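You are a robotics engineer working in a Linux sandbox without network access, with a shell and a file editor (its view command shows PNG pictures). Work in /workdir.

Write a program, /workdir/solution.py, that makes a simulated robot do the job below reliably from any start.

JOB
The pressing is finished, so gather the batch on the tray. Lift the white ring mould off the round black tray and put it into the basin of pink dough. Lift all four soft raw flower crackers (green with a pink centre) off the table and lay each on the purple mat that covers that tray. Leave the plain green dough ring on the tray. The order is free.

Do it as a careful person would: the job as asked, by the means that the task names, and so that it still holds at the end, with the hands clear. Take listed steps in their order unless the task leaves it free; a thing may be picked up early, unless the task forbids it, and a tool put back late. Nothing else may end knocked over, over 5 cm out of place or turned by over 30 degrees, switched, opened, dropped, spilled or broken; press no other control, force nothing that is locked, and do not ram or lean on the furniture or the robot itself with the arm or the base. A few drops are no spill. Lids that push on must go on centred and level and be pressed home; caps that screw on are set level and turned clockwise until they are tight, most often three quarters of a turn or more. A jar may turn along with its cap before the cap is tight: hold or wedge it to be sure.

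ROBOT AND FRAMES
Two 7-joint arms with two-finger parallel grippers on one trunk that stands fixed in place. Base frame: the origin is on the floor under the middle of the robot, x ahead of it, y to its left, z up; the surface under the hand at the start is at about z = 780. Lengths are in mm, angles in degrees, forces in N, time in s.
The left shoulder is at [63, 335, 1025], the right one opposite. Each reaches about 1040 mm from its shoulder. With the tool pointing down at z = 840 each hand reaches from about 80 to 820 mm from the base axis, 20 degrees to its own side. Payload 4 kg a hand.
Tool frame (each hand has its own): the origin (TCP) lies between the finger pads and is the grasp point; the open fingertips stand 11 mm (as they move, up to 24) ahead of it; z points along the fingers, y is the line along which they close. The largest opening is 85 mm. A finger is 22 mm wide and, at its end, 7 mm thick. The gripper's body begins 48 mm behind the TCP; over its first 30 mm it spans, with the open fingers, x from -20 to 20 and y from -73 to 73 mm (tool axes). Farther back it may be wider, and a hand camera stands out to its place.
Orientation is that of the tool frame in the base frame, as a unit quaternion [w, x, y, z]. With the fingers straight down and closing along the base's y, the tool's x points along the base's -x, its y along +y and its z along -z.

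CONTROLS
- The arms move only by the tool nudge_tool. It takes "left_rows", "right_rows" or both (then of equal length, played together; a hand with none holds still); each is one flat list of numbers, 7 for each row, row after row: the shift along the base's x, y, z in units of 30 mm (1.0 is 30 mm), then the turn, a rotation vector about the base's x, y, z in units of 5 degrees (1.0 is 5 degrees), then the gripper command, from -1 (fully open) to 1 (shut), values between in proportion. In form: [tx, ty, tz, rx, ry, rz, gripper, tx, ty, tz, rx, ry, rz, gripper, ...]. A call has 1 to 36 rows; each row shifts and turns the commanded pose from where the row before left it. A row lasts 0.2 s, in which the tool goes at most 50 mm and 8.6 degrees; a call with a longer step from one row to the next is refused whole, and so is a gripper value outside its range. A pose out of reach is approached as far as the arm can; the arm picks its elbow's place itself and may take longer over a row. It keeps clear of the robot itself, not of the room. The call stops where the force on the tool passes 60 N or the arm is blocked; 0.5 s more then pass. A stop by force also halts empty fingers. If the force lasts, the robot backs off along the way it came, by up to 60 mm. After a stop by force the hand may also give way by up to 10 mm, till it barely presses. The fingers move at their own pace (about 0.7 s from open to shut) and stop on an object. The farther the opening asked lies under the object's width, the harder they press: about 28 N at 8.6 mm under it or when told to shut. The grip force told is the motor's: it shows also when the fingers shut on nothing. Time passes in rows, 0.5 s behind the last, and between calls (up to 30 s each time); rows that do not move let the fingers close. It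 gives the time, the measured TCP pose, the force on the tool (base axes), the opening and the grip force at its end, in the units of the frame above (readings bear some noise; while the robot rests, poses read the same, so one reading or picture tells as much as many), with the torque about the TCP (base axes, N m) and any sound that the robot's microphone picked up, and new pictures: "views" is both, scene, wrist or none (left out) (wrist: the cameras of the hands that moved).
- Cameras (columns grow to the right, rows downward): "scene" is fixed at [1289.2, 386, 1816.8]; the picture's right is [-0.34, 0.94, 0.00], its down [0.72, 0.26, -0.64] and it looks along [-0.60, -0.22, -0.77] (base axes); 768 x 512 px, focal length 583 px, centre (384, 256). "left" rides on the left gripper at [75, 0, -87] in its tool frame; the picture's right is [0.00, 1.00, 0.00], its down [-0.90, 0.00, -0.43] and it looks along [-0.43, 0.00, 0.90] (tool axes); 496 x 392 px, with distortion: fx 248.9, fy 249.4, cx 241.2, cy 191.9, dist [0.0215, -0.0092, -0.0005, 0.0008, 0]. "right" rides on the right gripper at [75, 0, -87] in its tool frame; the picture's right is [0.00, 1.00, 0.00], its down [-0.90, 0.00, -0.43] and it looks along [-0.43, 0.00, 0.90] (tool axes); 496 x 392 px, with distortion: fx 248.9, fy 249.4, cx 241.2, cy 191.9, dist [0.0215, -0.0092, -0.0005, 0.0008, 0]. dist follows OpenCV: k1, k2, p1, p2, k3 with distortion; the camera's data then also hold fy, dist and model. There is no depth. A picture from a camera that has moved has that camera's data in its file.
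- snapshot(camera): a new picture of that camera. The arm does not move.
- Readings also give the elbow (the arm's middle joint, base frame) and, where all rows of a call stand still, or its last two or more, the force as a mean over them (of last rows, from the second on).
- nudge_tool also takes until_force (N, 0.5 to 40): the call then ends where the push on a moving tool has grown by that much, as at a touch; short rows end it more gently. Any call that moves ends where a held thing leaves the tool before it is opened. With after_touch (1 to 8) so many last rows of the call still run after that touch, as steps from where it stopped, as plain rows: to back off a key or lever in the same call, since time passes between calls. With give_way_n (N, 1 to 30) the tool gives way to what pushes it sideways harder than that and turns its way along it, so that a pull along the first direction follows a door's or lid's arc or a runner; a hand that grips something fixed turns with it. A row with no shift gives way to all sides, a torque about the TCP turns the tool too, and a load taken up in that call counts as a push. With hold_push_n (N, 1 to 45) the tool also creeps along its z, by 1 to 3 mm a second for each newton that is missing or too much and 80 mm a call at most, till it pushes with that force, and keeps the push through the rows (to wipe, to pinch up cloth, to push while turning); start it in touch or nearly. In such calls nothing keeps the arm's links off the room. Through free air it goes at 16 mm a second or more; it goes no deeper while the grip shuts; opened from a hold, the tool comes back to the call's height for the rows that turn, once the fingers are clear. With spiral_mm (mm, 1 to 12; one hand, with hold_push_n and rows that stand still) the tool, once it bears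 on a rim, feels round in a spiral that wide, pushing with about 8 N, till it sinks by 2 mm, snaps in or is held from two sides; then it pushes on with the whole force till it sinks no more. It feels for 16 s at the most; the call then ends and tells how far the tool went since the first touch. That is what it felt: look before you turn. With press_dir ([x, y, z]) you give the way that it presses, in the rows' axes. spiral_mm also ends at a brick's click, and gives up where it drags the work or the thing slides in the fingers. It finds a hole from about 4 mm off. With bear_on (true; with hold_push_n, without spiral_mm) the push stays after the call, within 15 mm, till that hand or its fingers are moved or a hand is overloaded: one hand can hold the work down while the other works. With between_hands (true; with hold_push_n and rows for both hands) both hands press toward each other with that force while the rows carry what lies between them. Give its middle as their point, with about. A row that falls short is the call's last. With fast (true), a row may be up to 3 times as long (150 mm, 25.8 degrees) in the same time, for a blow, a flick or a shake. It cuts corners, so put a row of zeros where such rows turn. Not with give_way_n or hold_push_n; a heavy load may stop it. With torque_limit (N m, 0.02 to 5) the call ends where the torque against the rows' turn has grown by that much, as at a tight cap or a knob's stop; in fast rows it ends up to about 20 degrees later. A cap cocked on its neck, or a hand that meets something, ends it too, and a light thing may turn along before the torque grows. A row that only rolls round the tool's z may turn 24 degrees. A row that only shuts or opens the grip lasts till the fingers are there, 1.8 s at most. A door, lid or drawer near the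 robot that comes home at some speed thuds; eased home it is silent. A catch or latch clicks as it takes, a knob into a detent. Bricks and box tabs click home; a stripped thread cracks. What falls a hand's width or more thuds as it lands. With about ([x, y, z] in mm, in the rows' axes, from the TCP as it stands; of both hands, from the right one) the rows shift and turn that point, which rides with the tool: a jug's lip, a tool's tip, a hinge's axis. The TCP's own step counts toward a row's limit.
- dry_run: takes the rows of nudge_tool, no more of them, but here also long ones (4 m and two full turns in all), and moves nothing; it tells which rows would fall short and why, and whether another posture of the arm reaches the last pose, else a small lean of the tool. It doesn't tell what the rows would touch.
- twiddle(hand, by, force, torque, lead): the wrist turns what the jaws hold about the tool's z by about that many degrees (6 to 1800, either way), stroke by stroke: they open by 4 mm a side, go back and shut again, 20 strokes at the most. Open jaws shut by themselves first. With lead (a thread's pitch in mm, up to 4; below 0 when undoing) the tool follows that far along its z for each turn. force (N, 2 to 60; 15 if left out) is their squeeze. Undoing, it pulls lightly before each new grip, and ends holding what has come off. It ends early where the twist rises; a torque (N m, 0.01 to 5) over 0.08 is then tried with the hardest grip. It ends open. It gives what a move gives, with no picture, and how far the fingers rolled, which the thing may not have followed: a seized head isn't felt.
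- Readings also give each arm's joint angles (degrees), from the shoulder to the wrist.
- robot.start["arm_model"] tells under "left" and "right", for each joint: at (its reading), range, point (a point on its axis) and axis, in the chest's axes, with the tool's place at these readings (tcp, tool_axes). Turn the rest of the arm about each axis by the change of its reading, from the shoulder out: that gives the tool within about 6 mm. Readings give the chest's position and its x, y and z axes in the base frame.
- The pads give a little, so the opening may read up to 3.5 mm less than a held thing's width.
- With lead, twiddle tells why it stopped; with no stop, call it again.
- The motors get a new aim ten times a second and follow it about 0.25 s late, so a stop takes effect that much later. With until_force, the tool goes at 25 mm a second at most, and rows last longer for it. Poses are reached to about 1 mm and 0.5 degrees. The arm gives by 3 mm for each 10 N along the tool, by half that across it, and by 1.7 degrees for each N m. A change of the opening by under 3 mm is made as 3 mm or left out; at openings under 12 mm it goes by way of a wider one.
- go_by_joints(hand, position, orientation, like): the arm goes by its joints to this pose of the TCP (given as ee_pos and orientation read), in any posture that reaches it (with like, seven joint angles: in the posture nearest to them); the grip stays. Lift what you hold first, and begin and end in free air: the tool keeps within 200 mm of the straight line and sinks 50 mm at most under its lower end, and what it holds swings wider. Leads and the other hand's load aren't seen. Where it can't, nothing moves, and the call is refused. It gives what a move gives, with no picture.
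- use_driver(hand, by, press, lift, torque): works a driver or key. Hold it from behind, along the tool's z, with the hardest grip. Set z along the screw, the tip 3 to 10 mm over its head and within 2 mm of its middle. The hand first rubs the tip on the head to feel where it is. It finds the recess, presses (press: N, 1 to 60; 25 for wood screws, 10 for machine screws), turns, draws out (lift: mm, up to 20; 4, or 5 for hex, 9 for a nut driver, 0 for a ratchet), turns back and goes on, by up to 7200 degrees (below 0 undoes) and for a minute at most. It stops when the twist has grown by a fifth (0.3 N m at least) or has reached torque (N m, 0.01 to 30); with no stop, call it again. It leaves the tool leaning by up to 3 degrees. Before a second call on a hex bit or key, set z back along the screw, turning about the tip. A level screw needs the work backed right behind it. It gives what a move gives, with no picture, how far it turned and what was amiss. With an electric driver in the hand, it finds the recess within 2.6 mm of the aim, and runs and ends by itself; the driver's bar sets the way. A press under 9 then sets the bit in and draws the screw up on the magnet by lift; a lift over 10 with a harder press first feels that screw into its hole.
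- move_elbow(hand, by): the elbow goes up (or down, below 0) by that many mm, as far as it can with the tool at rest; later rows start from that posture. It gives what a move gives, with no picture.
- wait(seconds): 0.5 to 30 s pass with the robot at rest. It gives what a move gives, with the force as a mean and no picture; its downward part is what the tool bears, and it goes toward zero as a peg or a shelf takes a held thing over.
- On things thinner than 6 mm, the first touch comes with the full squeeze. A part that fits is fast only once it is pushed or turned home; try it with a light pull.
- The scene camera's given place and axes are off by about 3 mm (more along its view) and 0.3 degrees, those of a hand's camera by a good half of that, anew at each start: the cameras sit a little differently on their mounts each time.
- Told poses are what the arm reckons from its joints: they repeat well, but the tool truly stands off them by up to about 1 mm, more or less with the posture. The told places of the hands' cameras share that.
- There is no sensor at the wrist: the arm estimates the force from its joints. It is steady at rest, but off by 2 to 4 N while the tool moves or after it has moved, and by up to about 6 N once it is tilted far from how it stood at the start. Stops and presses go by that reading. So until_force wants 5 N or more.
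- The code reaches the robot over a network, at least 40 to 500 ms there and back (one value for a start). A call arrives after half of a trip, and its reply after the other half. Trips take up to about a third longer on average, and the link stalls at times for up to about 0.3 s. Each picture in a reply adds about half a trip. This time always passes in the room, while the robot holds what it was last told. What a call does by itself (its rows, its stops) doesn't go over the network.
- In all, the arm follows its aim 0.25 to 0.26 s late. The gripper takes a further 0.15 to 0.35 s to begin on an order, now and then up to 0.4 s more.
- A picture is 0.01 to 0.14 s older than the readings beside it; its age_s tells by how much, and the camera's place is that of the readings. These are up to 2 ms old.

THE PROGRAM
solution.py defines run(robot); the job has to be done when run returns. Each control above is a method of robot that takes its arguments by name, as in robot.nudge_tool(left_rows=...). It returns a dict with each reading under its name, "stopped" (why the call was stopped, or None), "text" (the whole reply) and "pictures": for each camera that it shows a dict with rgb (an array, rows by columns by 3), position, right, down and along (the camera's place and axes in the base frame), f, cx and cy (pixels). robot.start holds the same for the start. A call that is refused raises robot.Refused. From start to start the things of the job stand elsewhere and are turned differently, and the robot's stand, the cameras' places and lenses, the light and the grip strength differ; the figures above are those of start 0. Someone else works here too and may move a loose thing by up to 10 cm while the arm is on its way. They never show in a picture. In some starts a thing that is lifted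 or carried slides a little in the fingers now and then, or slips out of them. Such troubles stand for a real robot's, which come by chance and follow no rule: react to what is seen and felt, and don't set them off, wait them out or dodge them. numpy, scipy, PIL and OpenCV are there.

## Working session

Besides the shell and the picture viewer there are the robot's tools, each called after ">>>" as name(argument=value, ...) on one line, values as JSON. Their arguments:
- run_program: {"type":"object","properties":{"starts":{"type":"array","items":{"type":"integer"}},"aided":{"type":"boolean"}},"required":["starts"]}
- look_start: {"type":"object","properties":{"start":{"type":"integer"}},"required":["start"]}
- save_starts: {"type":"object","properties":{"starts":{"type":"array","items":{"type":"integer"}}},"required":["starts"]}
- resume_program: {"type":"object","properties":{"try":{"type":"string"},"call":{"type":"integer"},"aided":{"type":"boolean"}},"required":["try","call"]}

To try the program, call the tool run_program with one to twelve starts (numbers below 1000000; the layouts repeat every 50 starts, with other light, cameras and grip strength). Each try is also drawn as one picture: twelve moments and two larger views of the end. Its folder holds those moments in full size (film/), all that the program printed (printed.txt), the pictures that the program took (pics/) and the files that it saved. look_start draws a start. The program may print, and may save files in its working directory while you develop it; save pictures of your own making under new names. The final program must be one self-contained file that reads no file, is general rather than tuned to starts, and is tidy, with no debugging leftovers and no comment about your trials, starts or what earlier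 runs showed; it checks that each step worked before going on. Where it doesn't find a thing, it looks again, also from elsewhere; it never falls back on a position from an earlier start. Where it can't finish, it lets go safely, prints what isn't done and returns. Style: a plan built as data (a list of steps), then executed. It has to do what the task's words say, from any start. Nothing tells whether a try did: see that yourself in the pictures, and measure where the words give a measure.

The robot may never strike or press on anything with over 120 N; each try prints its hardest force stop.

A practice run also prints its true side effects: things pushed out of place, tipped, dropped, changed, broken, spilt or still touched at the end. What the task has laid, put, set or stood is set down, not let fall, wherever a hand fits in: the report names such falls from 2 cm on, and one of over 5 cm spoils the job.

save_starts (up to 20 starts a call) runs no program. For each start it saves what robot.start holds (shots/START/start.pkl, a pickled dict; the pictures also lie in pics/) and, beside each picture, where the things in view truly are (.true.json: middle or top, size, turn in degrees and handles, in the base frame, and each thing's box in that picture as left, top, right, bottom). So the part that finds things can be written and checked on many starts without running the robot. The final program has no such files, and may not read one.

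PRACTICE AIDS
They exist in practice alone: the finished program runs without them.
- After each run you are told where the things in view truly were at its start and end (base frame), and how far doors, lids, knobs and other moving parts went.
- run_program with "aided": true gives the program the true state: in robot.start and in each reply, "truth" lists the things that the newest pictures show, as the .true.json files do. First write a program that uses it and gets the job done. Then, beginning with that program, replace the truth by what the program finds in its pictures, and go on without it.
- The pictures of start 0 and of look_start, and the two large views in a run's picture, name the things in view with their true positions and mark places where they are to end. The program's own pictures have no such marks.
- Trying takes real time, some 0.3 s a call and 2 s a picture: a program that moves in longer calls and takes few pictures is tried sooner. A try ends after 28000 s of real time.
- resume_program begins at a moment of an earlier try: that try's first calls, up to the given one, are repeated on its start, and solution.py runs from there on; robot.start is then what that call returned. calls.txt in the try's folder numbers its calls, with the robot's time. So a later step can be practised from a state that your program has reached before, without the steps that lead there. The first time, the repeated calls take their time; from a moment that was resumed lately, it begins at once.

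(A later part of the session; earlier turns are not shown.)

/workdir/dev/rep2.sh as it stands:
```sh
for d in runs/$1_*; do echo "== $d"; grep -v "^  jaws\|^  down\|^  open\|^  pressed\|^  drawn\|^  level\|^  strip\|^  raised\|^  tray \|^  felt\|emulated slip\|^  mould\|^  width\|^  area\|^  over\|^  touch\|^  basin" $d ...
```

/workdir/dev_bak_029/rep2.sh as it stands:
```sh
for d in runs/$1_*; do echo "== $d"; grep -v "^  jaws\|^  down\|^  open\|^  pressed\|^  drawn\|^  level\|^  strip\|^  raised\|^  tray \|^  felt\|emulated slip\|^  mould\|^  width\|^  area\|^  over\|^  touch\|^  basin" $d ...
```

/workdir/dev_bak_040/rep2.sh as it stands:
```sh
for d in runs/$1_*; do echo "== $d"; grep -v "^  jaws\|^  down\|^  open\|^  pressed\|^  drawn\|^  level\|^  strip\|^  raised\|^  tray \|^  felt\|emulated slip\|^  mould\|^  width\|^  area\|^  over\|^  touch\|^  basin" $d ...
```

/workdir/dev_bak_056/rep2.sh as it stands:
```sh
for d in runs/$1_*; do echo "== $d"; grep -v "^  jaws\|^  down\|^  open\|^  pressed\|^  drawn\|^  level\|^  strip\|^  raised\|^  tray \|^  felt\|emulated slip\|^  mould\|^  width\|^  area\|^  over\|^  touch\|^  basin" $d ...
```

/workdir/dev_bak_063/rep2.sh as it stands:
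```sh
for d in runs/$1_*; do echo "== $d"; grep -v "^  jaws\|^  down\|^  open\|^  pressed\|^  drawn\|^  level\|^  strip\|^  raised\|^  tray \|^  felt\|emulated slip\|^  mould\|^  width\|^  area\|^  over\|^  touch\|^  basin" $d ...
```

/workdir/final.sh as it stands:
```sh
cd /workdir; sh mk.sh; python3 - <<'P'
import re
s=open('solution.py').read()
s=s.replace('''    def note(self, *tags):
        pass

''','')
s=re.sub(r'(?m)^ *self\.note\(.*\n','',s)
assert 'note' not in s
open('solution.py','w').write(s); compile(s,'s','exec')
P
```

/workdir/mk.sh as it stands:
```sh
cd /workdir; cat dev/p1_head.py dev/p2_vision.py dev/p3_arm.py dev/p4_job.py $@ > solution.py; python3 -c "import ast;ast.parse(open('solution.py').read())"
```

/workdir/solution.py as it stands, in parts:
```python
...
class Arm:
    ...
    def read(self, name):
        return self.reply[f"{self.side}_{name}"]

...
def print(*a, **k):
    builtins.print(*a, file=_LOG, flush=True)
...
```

>>> run_program(starts=[454,504,554,451,453,455,456,459,460,461,462,464], aided=true)

```text
start 454: the program ran to its end; ended at 298 s after 142 calls; force stops 0; side effects: none; picture: runs/064_start454/film.png
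truly, at the start (base frame, mm): ring mould middle [244.0, 35.0, 842.0], turned 169.0 degrees; pink dough basin middle [684.0, 500.0, 863.0], turned -90.0 degrees; raw flower cracker middle [252.0, -285.0, 784.0]; round tray top top [349.0, 58.0, 832.0], turned -90.0 degrees; raw flower cracker middle [261.0, -399.0, 784.0]; raw flower cracker middle [385.0, -256.0, 785.0]; raw flower cracker middle [400.0, -399.0, 784.0]; net mat middle [340.0, 53.0, 835.0], its own corners [[200.0, 193.0, 835.0], [202.0, -85.0, 835.0], [462.0, -101.0, 835.0], [479.0, 192.0, 835.0]], 100% lying open; net mat middle [348.0, 58.0, 834.0], its own corners [[218.0, 207.0, 834.0], [196.0, -74.0, 834.0], [478.0, -92.0, 834.0], [483.0, 204.0, 834.0]], 100% lying open; net mat middle [353.0, 62.0, 833.0], its own corners [[211.0, 208.0, 833.0], [220.0, -94.0, 833.0], [495.0, -84.0, 833.0], [485.0, 216.0, 833.0]], 100% lying open; round footed tray middle [349.0, 58.0, 806.0], turned -90.0 degrees; green dough ring middle [336.0, 192.0, 839.0]
truly, at the end (base frame, mm): ring mould middle [744.0, 544.0, 793.0], turned 162.0 degrees; pink dough basin middle [684.0, 500.0, 863.0], turned -90.0 degrees; raw flower cracker middle [376.0, -48.0, 841.0]; round tray top top [349.0, 58.0, 832.0], turned -90.0 degrees; raw flower cracker middle [281.0, -2.0, 841.0]; raw flower cracker middle [266.0, 97.0, 841.0]; raw flower cracker middle [429.0, 100.0, 841.0]; pink dough paddle middle [553.0, 487.0, 893.0], turned 30.0 degrees; pink dough plunger middle [292.0, 459.0, 815.0], turned 16.0 degrees; pink dough press middle [288.0, 472.0, 813.0], turned 16.0 degrees; green dough paddle middle [266.0, 676.0, 932.0], turned 121.0 degrees; packing strap offcut middle [462.0, 386.0, 780.0], its own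 corners [[365.0, 369.0, 780.0], [359.0, 352.0, 780.0], [564.0, 405.0, 780.0], [560.0, 419.0, 780.0]], 100% lying open; pink dough middle [624.0, 484.0, 806.0]; green dough ring middle [339.0, 191.0, 839.0]; green dough middle [386.0, 761.0, 844.0]; green dough plunger middle [448.0, 829.0, 935.0], turned 103.0 degrees

start 504: the program ran to its end; ended at 431 s after 196 calls; force stops 0; side effects: none; picture: runs/064_start504/film.png
truly, at the start (base frame, mm): ring mould middle [244.0, 35.0, 842.0], turned 169.0 degrees; pink dough basin middle [684.0, 500.0, 863.0], turned -90.0 degrees; raw flower cracker middle [252.0, -285.0, 784.0]; round tray top top [349.0, 58.0, 832.0], turned -90.0 degrees; raw flower cracker middle [261.0, -399.0, 784.0]; raw flower cracker middle [385.0, -256.0, 785.0]; raw flower cracker middle [400.0, -399.0, 784.0]; net mat middle [340.0, 53.0, 835.0], its own corners [[200.0, 193.0, 835.0], [202.0, -85.0, 835.0], [462.0, -101.0, 835.0], [479.0, 192.0, 835.0]], 100% lying open; net mat middle [348.0, 58.0, 834.0], its own corners [[218.0, 207.0, 834.0], [196.0, -74.0, 834.0], [478.0, -92.0, 834.0], [483.0, 204.0, 834.0]], 100% lying open; net mat middle [353.0, 62.0, 833.0], its own corners [[211.0, 208.0, 833.0], [220.0, -94.0, 833.0], [495.0, -84.0, 833.0], [485.0, 216.0, 833.0]], 100% lying open; round footed tray middle [349.0, 58.0, 806.0], turned -90.0 degrees; green dough ring middle [336.0, 192.0, 839.0]
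truly, at the end (base frame, mm): ring mould middle [743.0, 543.0, 793.0], turned 175.0 degrees; pink dough basin middle [684.0, 500.0, 863.0], turned -90.0 degrees; raw flower cracker middle [388.0, -21.0, 841.0]; round tray top top [349.0, 58.0, 832.0], turned -90.0 degrees; raw flower cracker middle [269.0, -2.0, 840.0]; raw flower cracker middle [278.0, 100.0, 841.0]; raw flower cracker middle [432.0, 95.0, 840.0]; pink dough paddle middle [553.0, 487.0, 893.0], turned 30.0 degrees; pink dough plunger middle [292.0, 459.0, 815.0], turned 16.0 degrees; pink dough press middle [288.0, 472.0, 813.0], turned 16.0 degrees; green dough paddle middle [266.0, 676.0, 932.0], turned 121.0 degrees; bamboo stick middle [399.0, 451.0, 782.0], turned -86.0 degrees; packing strap offcut middle [462.0, 386.0, 780.0], its own corners [[365.0, 369.0, 780.0], [359.0, 352.0, 780.0], [564.0, 405.0, 780.0], [560.0, 419.0, 780.0]], 100% lying open; pink dough middle [624.0, 484.0, 806.0]; green dough ring middle [335.0, 187.0, 839.0]; green dough middle [386.0, 761.0, 844.0]

start 554: the program ran to its end; ended at 265 s after 136 calls; force stops 0; side effects: none; picture: runs/064_start554/film.png
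truly, at the start (base frame, mm): ring mould middle [244.0, 35.0, 842.0], turned 169.0 degrees; pink dough basin middle [684.0, 500.0, 863.0], turned -90.0 degrees; raw flower cracker middle [252.0, -285.0, 784.0]; round tray top top [349.0, 58.0, 832.0], turned -90.0 degrees; raw flower cracker middle [261.0, -399.0, 784.0]; raw flower cracker middle [385.0, -256.0, 785.0]; raw flower cracker middle [400.0, -399.0, 784.0]; net mat middle [348.0, 58.0, 834.0], its own corners [[218.0, 207.0, 834.0], [196.0, -74.0, 834.0], [478.0, -92.0, 834.0], [483.0, 204.0, 834.0]], 100% lying open; net mat middle [353.0, 62.0, 833.0], its own corners [[211.0, 208.0, 833.0], [220.0, -94.0, 833.0], [495.0, -84.0, 833.0], [485.0, 216.0, 833.0]], 100% lying open; net mat middle [340.0, 53.0, 835.0], its own corners [[200.0, 193.0, 835.0], [202.0, -85.0, 835.0], [462.0, -101.0, 835.0], [479.0, 192.0, 835.0]], 100% lying open; round footed tray middle [349.0, 58.0, 806.0], turned -90.0 degrees; green dough ring middle [336.0, 192.0, 839.0]
truly, at the end (base frame, mm): ring mould middle [749.0, 541.0, 793.0], turned 172.0 degrees; pink dough basin middle [684.0, 500.0, 863.0], turned -90.0 degrees; raw flower cracker middle [405.0, -16.0, 840.0]; round tray top top [349.0, 58.0, 832.0], turned -90.0 degrees; raw flower cracker middle [293.0, 3.0, 840.0]; raw flower cracker middle [270.0, 104.0, 841.0]; raw flower cracker middle [434.0, 101.0, 841.0]; pink dough paddle middle [553.0, 487.0, 893.0], turned 30.0 degrees; pink dough plunger middle [292.0, 459.0, 815.0], turned 16.0 degrees; pink dough press middle [288.0, 472.0, 813.0], turned 16.0 degrees; green dough paddle middle [266.0, 676.0, 932.0], turned 121.0 degrees; green dough ring middle [338.0, 192.0, 839.0]; pink dough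 middle [624.0, 484.0, 806.0]; green dough middle [386.0, 761.0, 844.0]; green dough plunger middle [448.0, 829.0, 935.0], turned 103.0 degrees; green dough basin middle [376.0, 807.0, 863.0], turned -90.0 degrees

start 451: the program ran to its end; ended at 237 s after 118 calls; force stops 0; side effects: none; picture: runs/064_start451/film.png
truly, at the start (base frame, mm): ring mould middle [341.0, -15.0, 844.0], turned -146.0 degrees; pink dough basin middle [733.0, 450.0, 863.0], turned -90.0 degrees; raw flower cracker middle [302.0, -335.0, 784.0]; round tray top top [399.0, 8.0, 832.0], turned -90.0 degrees; raw flower cracker middle [311.0, -449.0, 784.0]; raw flower cracker middle [435.0, -306.0, 785.0]; raw flower cracker middle [450.0, -449.0, 784.0]; net mat middle [398.0, 8.0, 834.0], its own corners [[268.0, 157.0, 834.0], [246.0, -124.0, 834.0], [528.0, -142.0, 834.0], [533.0, 154.0, 834.0]], 100% lying open; net mat middle [403.0, 12.0, 833.0], its own corners [[261.0, 158.0, 833.0], [270.0, -144.0, 833.0], [545.0, -134.0, 833.0], [535.0, 166.0, 833.0]], 100% lying open; net mat middle [390.0, 3.0, 835.0], its own corners [[250.0, 143.0, 835.0], [251.0, -134.0, 835.0], [512.0, -151.0, 835.0], [529.0, 142.0, 835.0]], 100% lying open; green dough ring middle [386.0, 142.0, 839.0]; round footed tray middle [399.0, 8.0, 806.0], turned -90.0 degrees
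truly, at the end (base frame, mm): ring mould middle [800.0, 492.0, 793.0], turned -150.0 degrees; pink dough basin middle [733.0, 450.0, 863.0], turned -90.0 degrees; raw flower cracker middle [342.0, -69.0, 841.0]; round tray top top [399.0, 8.0, 832.0], turned -90.0 degrees; raw flower cracker middle [456.0, -54.0, 840.0]; raw flower cracker middle [315.0, 50.0, 841.0]; raw flower cracker middle [474.0, 49.0, 840.0]; green dough paddle middle [316.0, 626.0, 932.0], turned 121.0 degrees; pink dough plunger middle [342.0, 409.0, 815.0], turned 16.0 degrees; pink dough press middle [338.0, 423.0, 813.0], turned 16.0 degrees; pink dough paddle middle [602.0, 437.0, 893.0], turned 29.0 degrees; green dough middle [436.0, 711.0, 844.0]; green dough plunger middle [497.0, 779.0, 935.0], turned 103.0 degrees; green dough basin middle [426.0, 757.0, 863.0], turned -90.0 degrees; pink dough middle [674.0, 434.0, 806.0]; green dough ring middle [390.0, 141.0, 839.0]

start 453: the program ran to its end; ended at 237 s after 119 calls; force stops 0; side effects: none; picture: runs/064_start453/film.png
truly, at the start (base frame, mm): ring mould middle [394.0, -36.0, 842.0], turned -111.0 degrees; pink dough basin middle [784.0, 500.0, 863.0], turned -90.0 degrees; raw flower cracker middle [352.0, -285.0, 784.0]; round tray top top [449.0, 58.0, 832.0], turned -90.0 degrees; raw flower cracker middle [361.0, -399.0, 784.0]; raw flower cracker middle [485.0, -256.0, 785.0]; raw flower cracker middle [500.0, -399.0, 784.0]; net mat middle [440.0, 53.0, 835.0], its own corners [[300.0, 193.0, 835.0], [302.0, -85.0, 835.0], [560.0, -101.0, 835.0], [579.0, 191.0, 835.0]], 100% lying open; net mat middle [448.0, 58.0, 834.0], its own corners [[318.0, 207.0, 834.0], [296.0,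 -74.0, 834.0], [578.0, -92.0, 834.0], [583.0, 204.0, 834.0]], 100% lying open; net mat middle [453.0, 62.0, 833.0], its own corners [[311.0, 208.0, 833.0], [320.0, -94.0, 833.0], [595.0, -84.0, 833.0], [585.0, 216.0, 833.0]], 100% lying open; round footed tray middle [449.0, 58.0, 806.0], turned -90.0 degrees; green dough ring middle [436.0, 192.0, 839.0]
truly, at the end (base frame, mm): ring mould middle [846.0, 544.0, 793.0], turned -107.0 degrees; pink dough basin middle [784.0, 500.0, 863.0], turned -90.0 degrees; raw flower cracker middle [527.0, 100.0, 840.0]; round tray top top [449.0, 58.0, 832.0], turned -90.0 degrees; raw flower cracker middle [500.0, -7.0, 840.0]; raw flower cracker middle [363.0, 98.0, 841.0]; raw flower cracker middle [390.0, -9.0, 841.0]; pink dough plunger middle [392.0, 459.0, 815.0], turned 16.0 degrees; pink dough press middle [388.0, 472.0, 813.0], turned 16.0 degrees; green dough paddle middle [366.0, 676.0, 932.0], turned 121.0 degrees; pink dough paddle middle [653.0, 487.0, 893.0], turned 30.0 degrees; packing strap offcut middle [562.0, 386.0, 780.0], its own corners [[465.0, 369.0, 780.0], [459.0, 352.0, 780.0], [664.0, 405.0, 780.0], [660.0, 419.0, 780.0]], 100% lying open; green dough ring middle [439.0, 190.0, 839.0]; green dough middle [486.0, 761.0, 844.0]

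start 455: the program ran to its end; ended at 256 s after 128 calls; force stops 0; side effects: none; picture: runs/064_start455/film.png
truly, at the start (base frame, mm): ring mould middle [579.0, 37.0, 844.0], turned -111.0 degrees; pink dough basin middle [784.0, 500.0, 863.0], turned -90.0 degrees; raw flower cracker middle [352.0, -285.0, 784.0]; round tray top top [449.0, 58.0, 832.0], turned -90.0 degrees; raw flower cracker middle [361.0, -399.0, 784.0]; raw flower cracker middle [485.0, -256.0, 785.0]; raw flower cracker middle [500.0, -399.0, 784.0]; net mat middle [440.0, 53.0, 836.0], its own corners [[301.0, 193.0, 835.0], [302.0, -85.0, 835.0], [562.0, -100.0, 835.0], [579.0, 191.0, 835.0]], 100% lying open; net mat middle [448.0, 58.0, 834.0], its own corners [[318.0, 207.0, 834.0], [296.0, -74.0, 834.0], [578.0, -92.0, 834.0], [583.0, 204.0, 834.0]], 100% lying open; net mat middle [453.0, 62.0, 833.0], its own corners [[311.0, 208.0, 833.0], [320.0, -94.0, 833.0], [595.0, -84.0, 833.0], [585.0, 216.0, 833.0]], 100% lying open; round footed tray middle [449.0, 58.0, 806.0], turned -90.0 degrees; green dough ring middle [437.0, 192.0, 839.0]
truly, at the end (base frame, mm): ring mould middle [848.0, 545.0, 793.0], turned -107.0 degrees; pink dough basin middle [784.0, 500.0, 863.0], turned -90.0 degrees; raw flower cracker middle [522.0, 93.0, 840.0]; round tray top top [449.0, 58.0, 832.0], turned -90.0 degrees; raw flower cracker middle [486.0, 13.0, 841.0]; raw flower cracker middle [354.0, 100.0, 841.0]; raw flower cracker middle [381.0, -11.0, 841.0]; pink dough plunger middle [392.0, 459.0, 815.0], turned 16.0 degrees; pink dough press middle [388.0, 472.0, 813.0], turned 16.0 degrees; green dough paddle middle [366.0, 676.0, 932.0], turned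 121.0 degrees; pink dough paddle middle [653.0, 487.0, 893.0], turned 30.0 degrees; bamboo stick middle [499.0, 451.0, 782.0], turned -86.0 degrees; packing strap offcut middle [562.0, 386.0, 780.0], its own corners [[465.0, 369.0, 780.0], [459.0, 352.0, 780.0], [664.0, 405.0, 780.0], [660.0, 419.0, 780.0]], 100% lying open; green dough ring middle [438.0, 191.0, 839.0]; green dough middle [486.0, 761.0, 844.0]

start 456: the program ran to its end; ended at 233 s after 120 calls; force stops 0; side effects: none; picture: runs/064_start456/film.png
truly, at the start (base frame, mm): ring mould middle [540.0, -31.0, 844.0], turned -5.0 degrees; pink dough basin middle [784.0, 500.0, 863.0], turned -90.0 degrees; raw flower cracker middle [352.0, -285.0, 784.0]; round tray top top [449.0, 58.0, 832.0], turned -90.0 degrees; raw flower cracker middle [361.0, -399.0, 784.0]; raw flower cracker middle [485.0, -256.0, 785.0]; raw flower cracker middle [500.0, -399.0, 784.0]; net mat middle [440.0, 53.0, 836.0], its own corners [[300.0, 193.0, 835.0], [302.0, -85.0, 835.0], [562.0, -101.0, 837.0], [579.0, 192.0, 835.0]], 100% lying open; net mat middle [448.0, 58.0, 834.0], its own corners [[318.0, 207.0, 834.0], [296.0, -74.0, 834.0], [578.0, -92.0, 834.0], [583.0, 204.0, 834.0]], 100% lying open; net mat middle [453.0, 62.0, 833.0], its own corners [[311.0, 208.0, 833.0], [320.0, -94.0, 833.0], [595.0, -84.0, 833.0], [585.0, 216.0, 833.0]], 100% lying open; round footed tray middle [449.0, 58.0, 806.0], turned -90.0 degrees; green dough ring middle [436.0, 192.0, 839.0]
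truly, at the end (base frame, mm): ring mould middle [846.0, 544.0, 793.0], turned 2.0 degrees; pink dough basin middle [784.0, 500.0, 863.0], turned -90.0 degrees; raw flower cracker middle [528.0, 95.0, 841.0]; round tray top top [449.0, 58.0, 832.0], turned -90.0 degrees; raw flower cracker middle [497.0, -8.0, 840.0]; raw flower cracker middle [362.0, 100.0, 841.0]; raw flower cracker middle [385.0, -14.0, 841.0]; pink dough plunger middle [392.0, 459.0, 815.0], turned 16.0 degrees; pink dough press middle [388.0, 472.0, 813.0], turned 16.0 degrees; green dough paddle middle [366.0, 676.0, 932.0], turned 121.0 degrees; pink dough paddle middle [653.0, 487.0, 893.0], turned 30.0 degrees; green dough ring middle [440.0, 190.0, 839.0]; green dough middle [486.0, 761.0, 844.0]

start 459: the program ran to its end; ended at 242 s after 113 calls; force stops 0; side effects: none; picture: runs/064_start459/film.png
truly, at the start (base frame, mm): ring mould middle [399.0, -71.0, 842.0], turned 134.0 degrees; pink dough basin middle [783.0, 450.0, 863.0], turned -90.0 degrees; raw flower cracker middle [352.0, -335.0, 784.0]; round tray top top [449.0, 8.0, 832.0], turned -90.0 degrees; raw flower cracker middle [361.0, -449.0, 784.0]; raw flower cracker middle [485.0, -306.0, 785.0]; raw flower cracker middle [500.0, -449.0, 784.0]; net mat middle [441.0, 3.0, 835.0], its own corners [[300.0, 143.0, 835.0], [304.0, -135.0, 835.0], [563.0, -150.0, 835.0], [579.0, 142.0, 835.0]], 100% lying open; net mat middle [448.0, 8.0, 834.0], its own corners [[318.0, 157.0, 834.0], [297.0, -124.0, 834.0], [578.0, -142.0, 834.0], [583.0, 154.0, 834.0]], 100% lying open; net mat middle [453.0, 12.0, 833.0], its own corners [[311.0, 158.0, 833.0], [320.0, -143.0, 833.0], [595.0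, -134.0, 833.0], [585.0, 166.0, 833.0]], 100% lying open; green dough ring middle [436.0, 142.0, 839.0]; round footed tray middle [449.0, 8.0, 806.0], turned -90.0 degrees
truly, at the end (base frame, mm): ring mould middle [846.0, 496.0, 793.0], turned 130.0 degrees; pink dough basin middle [783.0, 451.0, 863.0], turned -90.0 degrees; raw flower cracker middle [535.0, 45.0, 841.0]; round tray top top [449.0, 8.0, 832.0], turned -90.0 degrees; raw flower cracker middle [492.0, -67.0, 840.0]; raw flower cracker middle [366.0, 50.0, 841.0]; raw flower cracker middle [392.0, -63.0, 841.0]; green dough paddle middle [366.0, 626.0, 932.0], turned 121.0 degrees; pink dough plunger middle [392.0, 409.0, 815.0], turned 16.0 degrees; pink dough press middle [388.0, 423.0, 813.0], turned 16.0 degrees; pink dough paddle middle [653.0, 437.0, 893.0], turned 30.0 degrees; green dough middle [486.0, 711.0, 844.0]; packing strap offcut middle [562.0, 336.0, 780.0], its own corners [[465.0, 319.0, 780.0], [459.0, 302.0, 780.0], [664.0, 355.0, 780.0], [660.0, 369.0, 780.0]], 100% lying open; green dough basin middle [476.0, 757.0, 863.0], turned -90.0 degrees; green dough plunger middle [547.0, 779.0, 935.0], turned 103.0 degrees; green dough ring middle [439.0, 142.0, 839.0]

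start 460: the program ran to its end; ended at 270 s after 129 calls; force stops 0; side effects: none; picture: runs/064_start460/film.png
truly, at the start (base frame, mm): ring mould middle [437.0, -82.0, 843.0], turned -90.0 degrees; pink dough basin middle [784.0, 400.0, 863.0], turned -90.0 degrees; raw flower cracker middle [352.0, -385.0, 784.0]; round tray top top [449.0, -42.0, 832.0], turned -90.0 degrees; raw flower cracker middle [361.0, -499.0, 784.0]; raw flower cracker middle [485.0, -356.0, 785.0]; raw flower cracker middle [500.0, -499.0, 784.0]; net mat middle [453.0, -38.0, 833.0], its own corners [[311.0, 108.0, 833.0], [320.0, -194.0, 833.0], [595.0, -184.0, 833.0], [585.0, 116.0, 833.0]], 100% lying open; net mat middle [448.0, -42.0, 834.0], its own corners [[318.0, 107.0, 834.0], [296.0, -174.0, 834.0], [578.0, -192.0, 834.0], [583.0, 104.0, 834.0]], 100% lying open; net mat middle [440.0, -47.0, 836.0], its own corners [[300.0, 93.0, 835.0], [303.0, -184.0, 835.0], [561.0, -200.0, 835.0], [579.0, 91.0, 835.0]], 100% lying open; green dough ring middle [436.0, 92.0, 839.0]; round footed tray middle [449.0, -42.0, 806.0], turned -90.0 degrees; packing strap offcut middle [562.0, 286.0, 780.0], its own corners [[465.0, 269.0, 780.0], [459.0, 252.0, 780.0], [664.0, 305.0, 780.0], [660.0, 319.0, 780.0]], 100% lying open
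truly, at the end (base frame, mm): ring mould middle [843.0, 443.0, 793.0], turned -87.0 degrees; pink dough basin middle [784.0, 400.0, 863.0], turned -90.0 degrees; raw flower cracker middle [525.0, -14.0, 841.0]; round tray top top [449.0, -42.0, 832.0], turned -90.0 degrees; raw flower cracker middle [488.0, -120.0, 840.0]; raw flower cracker middle [360.0, -4.0, 841.0]; raw flower cracker middle [369.0, -124.0, 841.0]; green dough paddle middle [366.0, 576.0, 932.0], turned 121.0 degrees; pink dough press middle [388.0, 372.0, 813.0], turned 16.0 degrees; pink dough plunger middle [392.0, 359.0, 815.0], turned 16.0 degrees; pink dough paddle middle [653.0, 387.0, 893.0], turned 30.0 degrees; green dough middle [486.0, 661.0, 844.0]; green dough basin middle [476.0, 707.0, 863.0], turned -90.0 degrees; green dough plunger middle [548.0, 729.0, 935.0], turned 103.0 degrees; green dough press middle [377.0, 793.0, 909.0], turned 49.0 degrees; packing strap offcut middle [562.0, 286.0, 780.0], its own corners [[465.0, 269.0, 780.0], [459.0, 252.0, 780.0], [664.0, 305.0, 780.0], [660.0, 319.0, 780.0]], 100% lying open

start 461: the program ran to its end; ended at 211 s after 114 calls; force stops 0; side effects: none; picture: runs/064_start461/film.png
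truly, at the start (base frame, mm): ring mould middle [448.0, 57.0, 842.0], turned -66.0 degrees; pink dough basin middle [734.0, 500.0, 863.0], turned -90.0 degrees; raw flower cracker middle [302.0, -285.0, 784.0]; round tray top top [399.0, 58.0, 832.0], turned -90.0 degrees; raw flower cracker middle [311.0, -399.0, 784.0]; raw flower cracker middle [435.0, -256.0, 785.0]; raw flower cracker middle [450.0, -399.0, 784.0]; net mat middle [390.0, 53.0, 835.0], its own corners [[250.0, 193.0, 835.0], [252.0, -85.0, 835.0], [512.0, -101.0, 835.0], [529.0, 192.0, 835.0]], 100% lying open; net mat middle [398.0, 58.0, 834.0], its own corners [[268.0, 207.0, 834.0], [246.0, -74.0, 834.0], [528.0, -92.0, 834.0], [532.0, 204.0, 834.0]], 100% lying open; net mat middle [403.0, 62.0, 833.0], its own corners [[261.0, 208.0, 833.0], [270.0, -94.0, 833.0], [545.0, -84.0, 833.0], [535.0, 216.0, 833.0]], 100% lying open; round footed tray middle [399.0, 58.0, 806.0], turned -90.0 degrees; green dough ring middle [386.0, 192.0, 839.0]
truly, at the end (base frame, mm): ring mould middle [802.0, 542.0, 793.0], turned -64.0 degrees; pink dough basin middle [734.0, 500.0, 863.0], turned -90.0 degrees; raw flower cracker middle [345.0, -20.0, 841.0]; round tray top top [399.0, 58.0, 832.0], turned -90.0 degrees; raw flower cracker middle [444.0, -20.0, 840.0]; raw flower cracker middle [316.0, 96.0, 841.0]; raw flower cracker middle [477.0, 97.0, 841.0]; pink dough plunger middle [342.0, 459.0, 815.0], turned 16.0 degrees; pink dough press middle [338.0, 472.0, 813.0], turned 16.0 degrees; green dough paddle middle [316.0, 676.0, 932.0], turned 121.0 degrees; pink dough paddle middle [603.0, 487.0, 893.0], turned 30.0 degrees; bamboo stick middle [449.0, 451.0, 782.0], turned -86.0 degrees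; packing strap offcut middle [512.0, 386.0, 780.0], its own corners [[415.0, 369.0, 780.0], [409.0, 352.0, 780.0], [614.0, 405.0, 780.0], [610.0, 419.0, 780.0]], 100% lying open; green dough ring middle [391.0, 191.0, 839.0]; pink dough middle [674.0, 484.0, 806.0]; green dough middle [436.0, 761.0, 844.0]

start 462: the program ran to its end; ended at 202 s after 113 calls; force stops 0; side effects: none; picture: runs/064_start462/film.png
truly, at the start (base frame, mm): ring mould middle [458.0, 11.0, 842.0], turned -94.0 degrees; pink dough basin middle [734.0, 500.0, 863.0], turned -90.0 degrees; raw flower cracker middle [302.0, -285.0, 784.0]; round tray top top [399.0, 58.0, 832.0], turned -90.0 degrees; raw flower cracker middle [311.0, -399.0, 784.0]; raw flower cracker middle [435.0, -256.0, 785.0]; raw flower cracker middle [450.0, -399.0, 784.0]; net mat middle [390.0, 53.0, 835.0], its own corners [[250.0, 193.0, 835.0], [252.0, -85.0, 835.0], [512.0, -100.0, 835.0], [529.0, 191.0, 835.0]], 100% lying open; net mat middle [398.0, 58.0, 834.0], its own corners [[268.0, 207.0, 834.0], [246.0, -74.0, 834.0], [528.0, -92.0, 834.0], [533.0, 204.0, 834.0]], 100% lying open; net mat middle [403.0, 62.0, 833.0], its own corners [[261.0, 208.0, 833.0], [270.0, -94.0, 833.0], [545.0, -84.0, 833.0], [535.0, 216.0, 833.0]], 100% lying open; round footed tray middle [399.0, 58.0, 806.0], turned -90.0 degrees; green dough ring middle [386.0, 192.0, 839.0]
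truly, at the end (base frame, mm): ring mould middle [796.0, 541.0, 793.0], turned -93.0 degrees; pink dough basin middle [734.0, 500.0, 863.0], turned -90.0 degrees; raw flower cracker middle [457.0, -18.0, 841.0]; round tray top top [399.0, 58.0, 832.0], turned -90.0 degrees; raw flower cracker middle [338.0, -6.0, 840.0]; raw flower cracker middle [318.0, 99.0, 841.0]; raw flower cracker middle [482.0, 101.0, 841.0]; pink dough plunger middle [342.0, 459.0, 815.0], turned 16.0 degrees; pink dough press middle [338.0, 472.0, 813.0], turned 16.0 degrees; green dough paddle middle [316.0, 676.0, 932.0], turned 121.0 degrees; pink dough paddle middle [603.0, 487.0, 893.0], turned 30.0 degrees; packing strap offcut middle [512.0, 386.0, 780.0], its own corners [[415.0, 369.0, 780.0], [409.0, 352.0, 780.0], [614.0, 405.0, 780.0], [610.0, 419.0, 780.0]], 100% lying open; green dough ring middle [391.0, 190.0, 839.0]; pink dough middle [674.0, 484.0, 806.0]; green dough middle [436.0, 761.0, 844.0]; green dough plunger middle [498.0, 829.0, 935.0], turned 103.0 degrees

start 464: the program ran to its end; ended at 236 s after 113 calls; force stops 0; side effects: none; picture: runs/064_start464/film.png
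truly, at the start (base frame, mm): ring mould middle [447.0, -8.0, 842.0], turned -64.0 degrees; pink dough basin middle [734.0, 450.0, 863.0], turned -90.0 degrees; raw flower cracker middle [302.0, -335.0, 784.0]; round tray top top [399.0, 8.0, 832.0], turned -90.0 degrees; raw flower cracker middle [311.0, -449.0, 784.0]; raw flower cracker middle [435.0, -306.0, 785.0]; raw flower cracker middle [450.0, -449.0, 784.0]; net mat middle [398.0, 8.0, 834.0], its own corners [[268.0, 157.0, 834.0], [246.0, -124.0, 834.0], [528.0, -142.0, 834.0], [533.0, 154.0, 834.0]], 100% lying open; net mat middle [403.0, 12.0, 833.0], its own corners [[261.0, 158.0, 833.0], [270.0, -144.0, 833.0], [545.0, -134.0, 833.0], [535.0, 166.0, 833.0]], 100% lying open; net mat middle [390.0, 3.0, 835.0], its own corners [[250.0, 143.0, 835.0], [252.0, -135.0, 835.0], [512.0, -151.0, 835.0], [529.0, 142.0, 835.0]], 100% lying open; round footed tray middle [399.0, 8.0, 806.0], turned -90.0 degrees; green dough ring middle [386.0, 142.0, 839.0]
truly, at the end (base frame, mm): ring mould middle [797.0, 495.0, 793.0], turned -69.0 degrees; pink dough basin middle [734.0, 450.0, 863.0], turned -90.0 degrees; raw flower cracker middle [344.0, -63.0, 841.0]; round tray top top [399.0, 8.0, 832.0], turned -90.0 degrees; raw flower cracker middle [443.0, -62.0, 840.0]; raw flower cracker middle [319.0, 50.0, 841.0]; raw flower cracker middle [481.0, 50.0, 841.0]; green dough paddle middle [316.0, 626.0, 932.0], turned 121.0 degrees; pink dough plunger middle [342.0, 409.0, 815.0], turned 16.0 degrees; pink dough press middle [338.0, 422.0, 813.0], turned 16.0 degrees; pink dough paddle middle [603.0, 437.0, 893.0], turned 30.0 degrees; green dough middle [436.0, 711.0, 844.0]; green dough plunger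 middle [498.0, 779.0, 935.0], turned 103.0 degrees; green dough basin middle [426.0, 757.0, 863.0], turned -90.0 degrees; pink dough middle [674.0, 434.0, 806.0]; green dough ring middle [390.0, 142.0, 839.0]
```

```bash
cd /workdir; sh dev/rep2.sh 064 | grep -v "PUSH [ABCD] {}" | head -70; grep -h "^  touch" runs/064*/log.txt | cut -c1-110; grep -h "^  down" runs/064*/log.txt | sed 's/.* J //' | awk -F'[][, ]+' '{print $2, $4}' | sort -n | tr '\n' ';'
```

```text
== runs/064_start451
== runs/064_start453
== runs/064_start454
 1   push     t 156 780.84 [ 247.7 -279. ]  z 784 top 792 rel 3.2 d -9 -66 r 355
 1   pushed   t 162   z 784 top 793 rel -26.1 d 1 -60 r 313
 1   push     t 249 780.76 [ 270.4 -397.1]  z 784 top 793 rel 3.2 d 3 55 r 464
 1   pushed   t 254   z 784 top 793 rel -25.8 d 7 53 r 478
== runs/064_start455
== runs/064_start456
== runs/064_start459
== runs/064_start460
== runs/064_start461
== runs/064_start462
== runs/064_start464
== runs/064_start504
 1   push     t 152 780.89 [ 249.4 -280.8]  z 784 top 792 rel 3.1 d -6 -62 r 360
 1   pushed   t 158   z 784 top 793 rel -26.2 d 7 -57 r 316
 1   push     t 266 781.12 [ 272.2 -400.2]  z 784 top 793 rel 2.9 d 1 53 r 468
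 1   pushed   t 271   z 784 top 793 rel -26.3 d 5 53 r 482
 1   PUSH c {}
 1  cracker 4 : stopped in row 3 (right hand): the held thing left the tool; the commanded pose is now the measured one
 1   PUSH c {}
== runs/064_start554
 1   push     t 143 780.94 [ 251.3 -278.2]  z 784 top 792 rel 3.1 d -7 -61 r 360
 1   pushed   t 149   z 784 top 793 rel -26.7 d 5 -58 r 316
 1   push     t 209 781.13 [ 274.6 -397.1]  z 784 top 793 rel 2.9 d 4 52 r 468
 1   pushed   t 214   z 784 top 793 rel -25.5 d 9 52 r 482
  touch    t 51 794.44 [1.8, 1.6, 0.2] 4.00 | mould [800.0, 492.0, 794.0]
  touch    t 50 795.65 [1.4, 0.5, -0.2] 4.40 | mould [846.0, 544.0, 796.0]
  touch    t 52 795.55 [0.3, 1.6, 0.3] 4.70 | mould [745.0, 545.0, 794.0]
  touch    t 49 794.86 [0.8, -0.7, 0.8] 4.40 | mould [847.0, 545.0, 798.0]
  touch    t 61 797.29 [-1.2, 0.1, 0.5] 4.80 | mould [845.0, 544.0, 798.0]
  touch    t 55 799.07 [-0.9, 1.5, 1.2] 4.30 | mould [845.0, 496.0, 800.0]
  touch    t 52 794.75 [-0.3, 0.8, 3.1] 5.20 | mould [843.0, 443.0, 796.0]
  touch    t 46 795.15 [0.4, -1.7, 1.2] 4.40 | mould [802.0, 543.0, 795.0]
  touch    t 45 795.35 [-0.2, 0.2, 3.3] 4.80 | mould [796.0, 541.0, 793.0]
  touch    t 53 796.25 [2.1, 0.5, -0.5] 4.30 | mould [798.0, 495.0, 795.0]
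  touch    t 53 797.35 [-1.4, -0.3, 0.3] 4.00 | mould [743.0, 543.0, 797.0]
  touch    t 47 795.15 [0.2, 2.4, 1.9] 4.30 | mould [749.0, 541.0, 794.0]
38 -7;42 -1;42 -1;42 0;42 8;43 1;43 1;43 2;49 27;50 26;50 27;51 28;52 -4;52 35;55 1;56 29;58 32;58 4;58 53;59 29;60 20;60 31;60 35;60 43;61 17;61 28;61 33;62 26;62 28;63 28;63 40;63 48;64 15;64 17;64 18;64 44;65 15;66 17;68 15;68 16;68 36;68 37;68 8;69 8;69 9;70 37;74 37;74 37;80 52;
```

```bash
cd /workdir && python3 dev/t_map.py 064 | cut -c1-170 | head -60
```

```text
A y110- w90 d-3,-2 j100,75,99 [10,11,10] o16  t15 451 
A y110+ w89 d-1,-1 j100,92,100 [10,10,11] o14 - t11 453 
A y110- w86 d-7,-3 j100,100,89 [6,9,11] o15 -+- t12 454 
A y110+ w87 d-3,-0 j100,91,99 [9,9,9] o16  t14 455 
A y110+ w89 d-2,-2 j100,90,100 [10,10,10] o16  t14 456 
A y110+ w89 d-5,-1 j100,93,98 [10,9,10] o16  t14 459 
A y110+ w88 d-5,-1 j100,90,99 [9,10,9] o16  t15 460 
A y110- w92 d-8,-1 j100,80,99 [10,10,10] o16  t14 461 
A y110- w85 d-4,-2 j98,91,99 [10,10,10] o16  t14 462 
A y110- w88 d-6,-2 j100,89,100 [10,10,10] o16  t15 464 
A y110- w88 d-7,-2 j100,100,65 [5,2,-3] o13 -+-+ t12 504 
A y110- w88 d-3,-2 j100,100,95 [11,11,11] o15 + t12 554 
B y110+ w89 d7,6 j93,62,88 [6,1,-6] o13 -+ t12 451 
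B y110+ w89 d6,6 j93,65,92 [6,3,-6] o13 - t12 453 
B y110- w90 d2,3 j100,72,79 [7,8,8] o16  t15 454 
B y110+ w86 d6,5 j94,77,84 [9,10,9] o14 -+-+ t12 455 
B y110+ w87 d6,5 j98,75,92 [10,11,11] o14 - t12 456 
B y110+ w88 d5,6 j100,81,83 [11,11,11] o14 + t12 459 
B y110+ w87 d4,6 j97,77,90 [10,12,11] o14 - t12 460 
B y110- w91 d2,5 j99,70,89 [12,13,13] o17 + t11 461 
B y110- w84 d3,5 j95,82,83 [12,12,12] o14 - t12 462 
B y110+ w87 d4,5 j97,79,85 [11,12,11] o15 + t12 464 
B y110+ w90 d3,4 j100,85,56 [7,5,4] o14 + t12 504 
B y110+ w89 d8,4 j100,76,83 [7,7,6] o15 - t12 554 
C y110+ w90 d6,-4 j100,100,91 [10,10,9] o15 + t12 451 
C y110+ w90 d2,-3 j100,99,78 [10,10,10] o15 + t12 453 
C y110+ w91 d1,-4 j100,95,69 [10,10,10] o17 + t12 454 
C y110+ w88 d4,-3 j100,100,87 [8,8,8] o13 + t12 455 
C y110+ w90 d3,-4 j100,100,79 [9,9,9] o14 + t12 456 
C y110+ w91 d2,-2 j100,97,74 [8,8,9] o14 + t12 459 
C y110+ w90 d2,-3 j100,100,74 [9,8,9] o14 + t12 460 
C y110+ w94 d1,-4 j100,100,82 [9,9,9] o14 + t12 461 
C y110+ w86 d3,-4 j100,95,84 [9,8,9] o14 + t12 462 
C y110+ w89 d2,-3 j100,98,82 [10,8,8] o16 + t12 464 
C y110+ w93 d-0,-3 j100,98,62 [8,8,8] o14  t14 504 
C y110+ w91 d3,-3 j100,98,75 [11,10,9] o14 + t12 554 
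D y110+ w88 d4,-0 j100,76,84 [12,13,14] o17  t14 451 
D y110+ w87 d4,-1 j100,79,76 [13,14,14] o18  t15 453 
D y110+ w89 d-0,-1 j100,88,61 [14,14,15] o17  t15 454 
D y110+ w85 d2,-1 j100,76,80 [12,13,13] o17  t14 455 
D y110+ w87 d2,-1 j100,81,62 [13,14,13] o16  t14 456 
D y110+ w87 d2,-0 j100,91,59 [14,14,13] o17  t14 459 
D y110+ w87 d-0,-0 j100,85,57 [12,12,11] o17 -+- t13 460 
D y110+ w90 d-1,-1 j100,74,56 [13,13,14] o16  t15 461 
D y110+ w84 d2,-1 j100,85,73 [13,13,13] o17  t15 462 
D y110+ w87 d1,-0 j100,85,63 [12,12,12] o18  t15 464 
D y110+ w90 d-1,-1 j100,86,47 [11,12,13] o16  t14 504 
D y110+ w88 d3,-0 j100,85,62 [13,14,14] o18  t15 554 
c y110- w89 d3,-2 j96,89,96 [7,7,7] o14 + t12 504 
c y120+ w95 d5,-4 j95,87,100 [6,5]  S(stopped in row 3 (right hand))  504 
```

```bash
cd /workdir && sed -n '/PUSH A/,$p' runs/064_start504/log.txt | cut -c1-160 | grep -v "^  raised\|^  strip"
```

```text
  PUSH A {}
  push     t 152 780.89 [ 249.4 -280.8] ; w 0.0 gf 25.8 Fz 2.0 tipz 780.9 | z 784 top 792 rel 3.1 d -6 -62 r 360
  pushed   t 158  ; w 0.0 gf 25.4 Fz -0.8 tipz 810.2 | z 784 top 793 rel -26.2 d 7 -57 r 316
  felt     t 178 -1 780.01 True 2.30 88.30 110.00 [ -39. -311.]
  level    t 181  ; w 85.1 gf 0.3 Fz 2.9 tipz 780.0 | z 785 top 794 rel 5.0 d -6 -10 r 317 J [18, 26, 2, 140, -3, 15, -84]
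  jaws     t 184 1.00 1.00 0.65 ; w 56.4 gf 2.3 Fz 3.5 tipz 779.8 | z 785 top 795 rel 5.2 d -7 -2 r 321
  jaws     t 186 0.88 1.00 0.59 ; w 56.0 gf 0.7 Fz -0.9 tipz 860.3 | z 862 top 870 rel 1.7 d -8 -0 r 323
  jaws     t 189 0.78 1.00 0.84 ; w 55.7 gf 0.2 Fz -0.1 tipz 859.3 | z 856 top 868 rel -3.3 d -8 -0 r 96
  down     t 191  ; w 55.7 gf 0.7 Fz 1.3 tipz 846.2 | z 844 top 855 rel -2.2 d -8 -0 r 96 J [43, 33, 1, 96, -1, 50, -112]
  open     t 193  ; w 85.1 gf 0.9 Fz 0.6 tipz 837.5 | z 841 top 849 rel 3.5 d -9 -9 r 101
  pressed  t 201  ; w 35.5 gf 0.5 Fz 4.5 tipz 844.8 | z 843 top 850 rel -1.8 d -13 18 r 104
  drawn    t 205  ; w 83.6 gf 1.2 Fz 3.1 tipz 852.5 | z 846 top 865 rel -6.5 d -13 25 r 110
  pressed  t 213  ; w 34.8 gf 1.9 Fz 4.2 tipz 844.6 | z 841 top 848 rel -3.6 d -8 7 r 103
  drawn    t 217  ; w 85.1 gf 0.1 Fz 1.1 tipz 851.8 | z 843 top 854 rel -8.8 d -5 -13 r 98
  pressed  t 225  ; w 35.1 gf 0.7 Fz 1.9 tipz 842.8 | z 843 top 852 rel 0.2 d -33 9 r 125
  drawn    t 229  ; w 85.1 gf 0.1 Fz 0.0 tipz 851.0 | z 847 top 861 rel -4.0 d -35 -20 r 154
  pressed  t 239  ; w 34.0 gf 0.0 Fz 0.4 tipz 841.9 | z 841 top 848 rel -0.9 d -41 -32 r 150
  drawn    t 243  ; w 85.1 gf 0.6 Fz 1.3 tipz 851.2 | z 841 top 848 rel -10.2 d -40 -56 r 150
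  tray     t 251  [354.  60.] laid 2 on [[122.0, -96.0], [-12.0, 122.0], [-84.0, 36.0], [80.0, 36.0]] | err [5. 2.]
  PUSH B {}
  push     t 266 781.12 [ 272.2 -400.2] ; w 0.0 gf 26.0 Fz 0.5 tipz 781.1 | z 784 top 793 rel 2.9 d 1 53 r 468
  pushed   t 271  ; w 0.0 gf 26.2 Fz -1.3 tipz 810.3 | z 784 top 793 rel -26.3 d 5 53 r 482
  felt     t 287 1 779.91 True 1.00 89.83 110.00 [ -34. -481.]
  level    t 290  ; w 85.7 gf 0.1 Fz 3.2 tipz 779.7 | z 784 top 793 rel 4.3 d 4 10 r 482 J [-9, 26, 13, 137, -19, 17, -31]
  jaws     t 292 1.00 0.85 0.56 ; w 57.2 gf 2.3 Fz 2.9 tipz 779.4 | z 786 top 797 rel 6.6 d 3 4 r 480
  jaws     t 295 0.96 0.85 0.60 ; w 56.8 gf 0.9 Fz 0.7 tipz 861.0 | z 866 top 877 rel 5.0 d 3 4 r 480
  jaws     t 299 0.90 0.79 0.70 ; w 56.8 gf 0.3 Fz -1.0 tipz 861.5 | z 866 top 876 rel 4.5 d 3 4 r 92
  down     t 301  ; w 56.8 gf 0.8 Fz 0.0 tipz 847.2 | z 851 top 861 rel 3.8 d 3 5 r 92 J [58, 26, 4, 110, -3, 44, -122]
  open     t 303  ; w 85.1 gf 0.0 Fz 1.1 tipz 838.9 | z 841 top 850 rel 2.1 d 4 14 r 100
  pressed  t 311  ; w 34.4 gf 0.2 Fz 4.7 tipz 845.7 | z 840 top 847 rel -5.7 d 4 -7 r 104
  drawn    t 315  ; w 85.7 gf 0.5 Fz 2.9 tipz 854.6 | z 840 top 847 rel -14.6 d 5 -31 r 104
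  tray     t 323  [354.  60.] laid 3 on [[122.0, -96.0], [-12.0, 122.0], [-74.0, -66.0], [-82.0, 36.0], [80.0, 36.0]] | err [5. 2.]
  PUSH c {}
  felt     t 342 1 836.01 True 0.80 94.64 120.00 [120. -94.]
  level    t 345  ; w 85.1 gf 0.2 Fz 2.8 tipz 837.6 | z 842 top 850 rel 4.4 d 4 -8 r 153 J [46, 39, 17, 90, -14, 52, -84]
  jaws     t 348 0.95 0.87 1.00 ; w 56.4 gf 2.6 Fz 3.7 tipz 837.5 | z 844 top 855 rel 6.5 d 5 -4 r 150
  jaws     t 350 0.95 0.96 1.00 ; w 56.0 gf 0.9 Fz -0.4 tipz 861.0 | z 866 top 877 rel 5.0 d 5 -5 r 150
Setback before cracker 4 lies on the mat: stopped in row 3 (right hand): the held thing left the tool; the commanded pose is now the measured one
  tray     t 367  [354.  60.] laid 3 on [[100.0, -86.0], [-14.0, 122.0], [-78.0, -66.0], [78.0, 36.0], [-86.0, 38.0]] | err [5. 2.]
  PUSH c {}
  felt     t 392 -1 835.10 True 1.70 89.16 110.00 [100. -82.]
  level    t 395  ; w 85.1 gf 0.1 Fz 4.7 tipz 835.8 | z 841 top 849 rel 5.2 d 3 3 r 124 J [35, 38, -5, 93, 4, 50, -111]
  jaws     t 397 0.96 0.89 0.96 ; w 56.8 gf 3.4 Fz 3.5 tipz 835.6 | z 843 top 854 rel 7.4 d 3 -2 r 125
  jaws     t 399 0.97 0.96 0.98 ; w 56.0 gf 1.5 Fz 0.0 tipz 860.7 | z 868 top 878 rel 7.3 d 3 -2 r 126
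  jaws     t 401 0.94 0.95 0.98 ; w 56.0 gf 1.2 Fz 0.6 tipz 860.9 | z 868 top 878 rel 7.1 d 3 -2 r 86
  down     t 403  ; w 56.0 gf 1.3 Fz 0.5 tipz 846.6 | z 853 top 863 rel 6.4 d 3 -2 r 86 J [38, 32, -7, 100, 5, 49, -107]
  open     t 405  ; w 85.1 gf 0.1 Fz 0.1 tipz 838.1 | z 841 top 850 rel 2.9 d 2 6 r 87
  pressed  t 413  ; w 34.4 gf 0.4 Fz 6.4 tipz 845.4 | z 841 top 846 rel -4.4 d 2 -18 r 87
  drawn    t 416  ; w 85.7 gf 1.4 Fz 4.9 tipz 853.9 | z 841 top 846 rel -12.9 d 3 -44 r 87
  tray     t 423  [354.  60.] laid 4 on [[-12.0, 120.0], [34.0, -86.0], [-78.0, -66.0], [76.0, 36.0], [-86.0, 38.0]] | err [5. 2.]
```

```bash
cd /workdir && sh final.sh && wc -l solution.py && grep -n "open(\|truth\|note\|log\|print(" solution.py; python3 - <<'P'
import ast,re
s=open('/workdir/solution.py').read(); t=ast.parse(s)
names=set()
for n in ast.walk(t):
    if isinstance(n,(ast.FunctionDef,ast.ClassDef)): names.add(n.name)
    if isinstance(n,ast.Name) and isinstance(n.ctx,ast.Store): names.add(n.id)
    if isinstance(n,ast.Attribute) and isinstance(n.ctx,ast.Store): names.add(n.attr)
print('used once:',[n for n in names if len(re.findall(r'\b'+n+r'\b',s))<2])
print('longest line', max(map(len,s.splitlines())), sum(len(l)>120 for l in s.splitlines()))
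print([ (i+1,len(l)) for i,l in enumerate(s.splitlines()) if len(l)>120])
P
grep -n "#" solution.py
```

```text
953 solution.py
172:    light = np.log(view.g + 25)
208:    change = np.log((new.r + new.b + 60) / (old.r + old.b + 60))
913:                print(f"Setback while recovering: {trouble}")
942:            print(f"Setback before {step.goal}: {trouble}")
952:            print("Not done:", "; ".join(later.goal for later in plan[index:] if not later.check()))
used once: ['run']
longest line 131 9
[(88, 122), (170, 121), (204, 123), (350, 122), (500, 129), (672, 131), (735, 121), (799, 129), (838, 124)]
12:# Sizes of the things; heights are above what they stand on.
20:# The robot and the part of the table in front of it.
30:# How the things are handled.
44:# ---------------------------------------------------------------- pictures
268:# ---------------------------------------------------------------- arms
427:# ---------------------------------------------------------------- the job
464:    # ---- looking
548:    # ---- the mould
659:    # ---- the crackers
815:            # Changing fingers also presses a rim that was drawn out back into shape.
886:    # ---- the hands
916:# ---------------------------------------------------------------- the plan
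```

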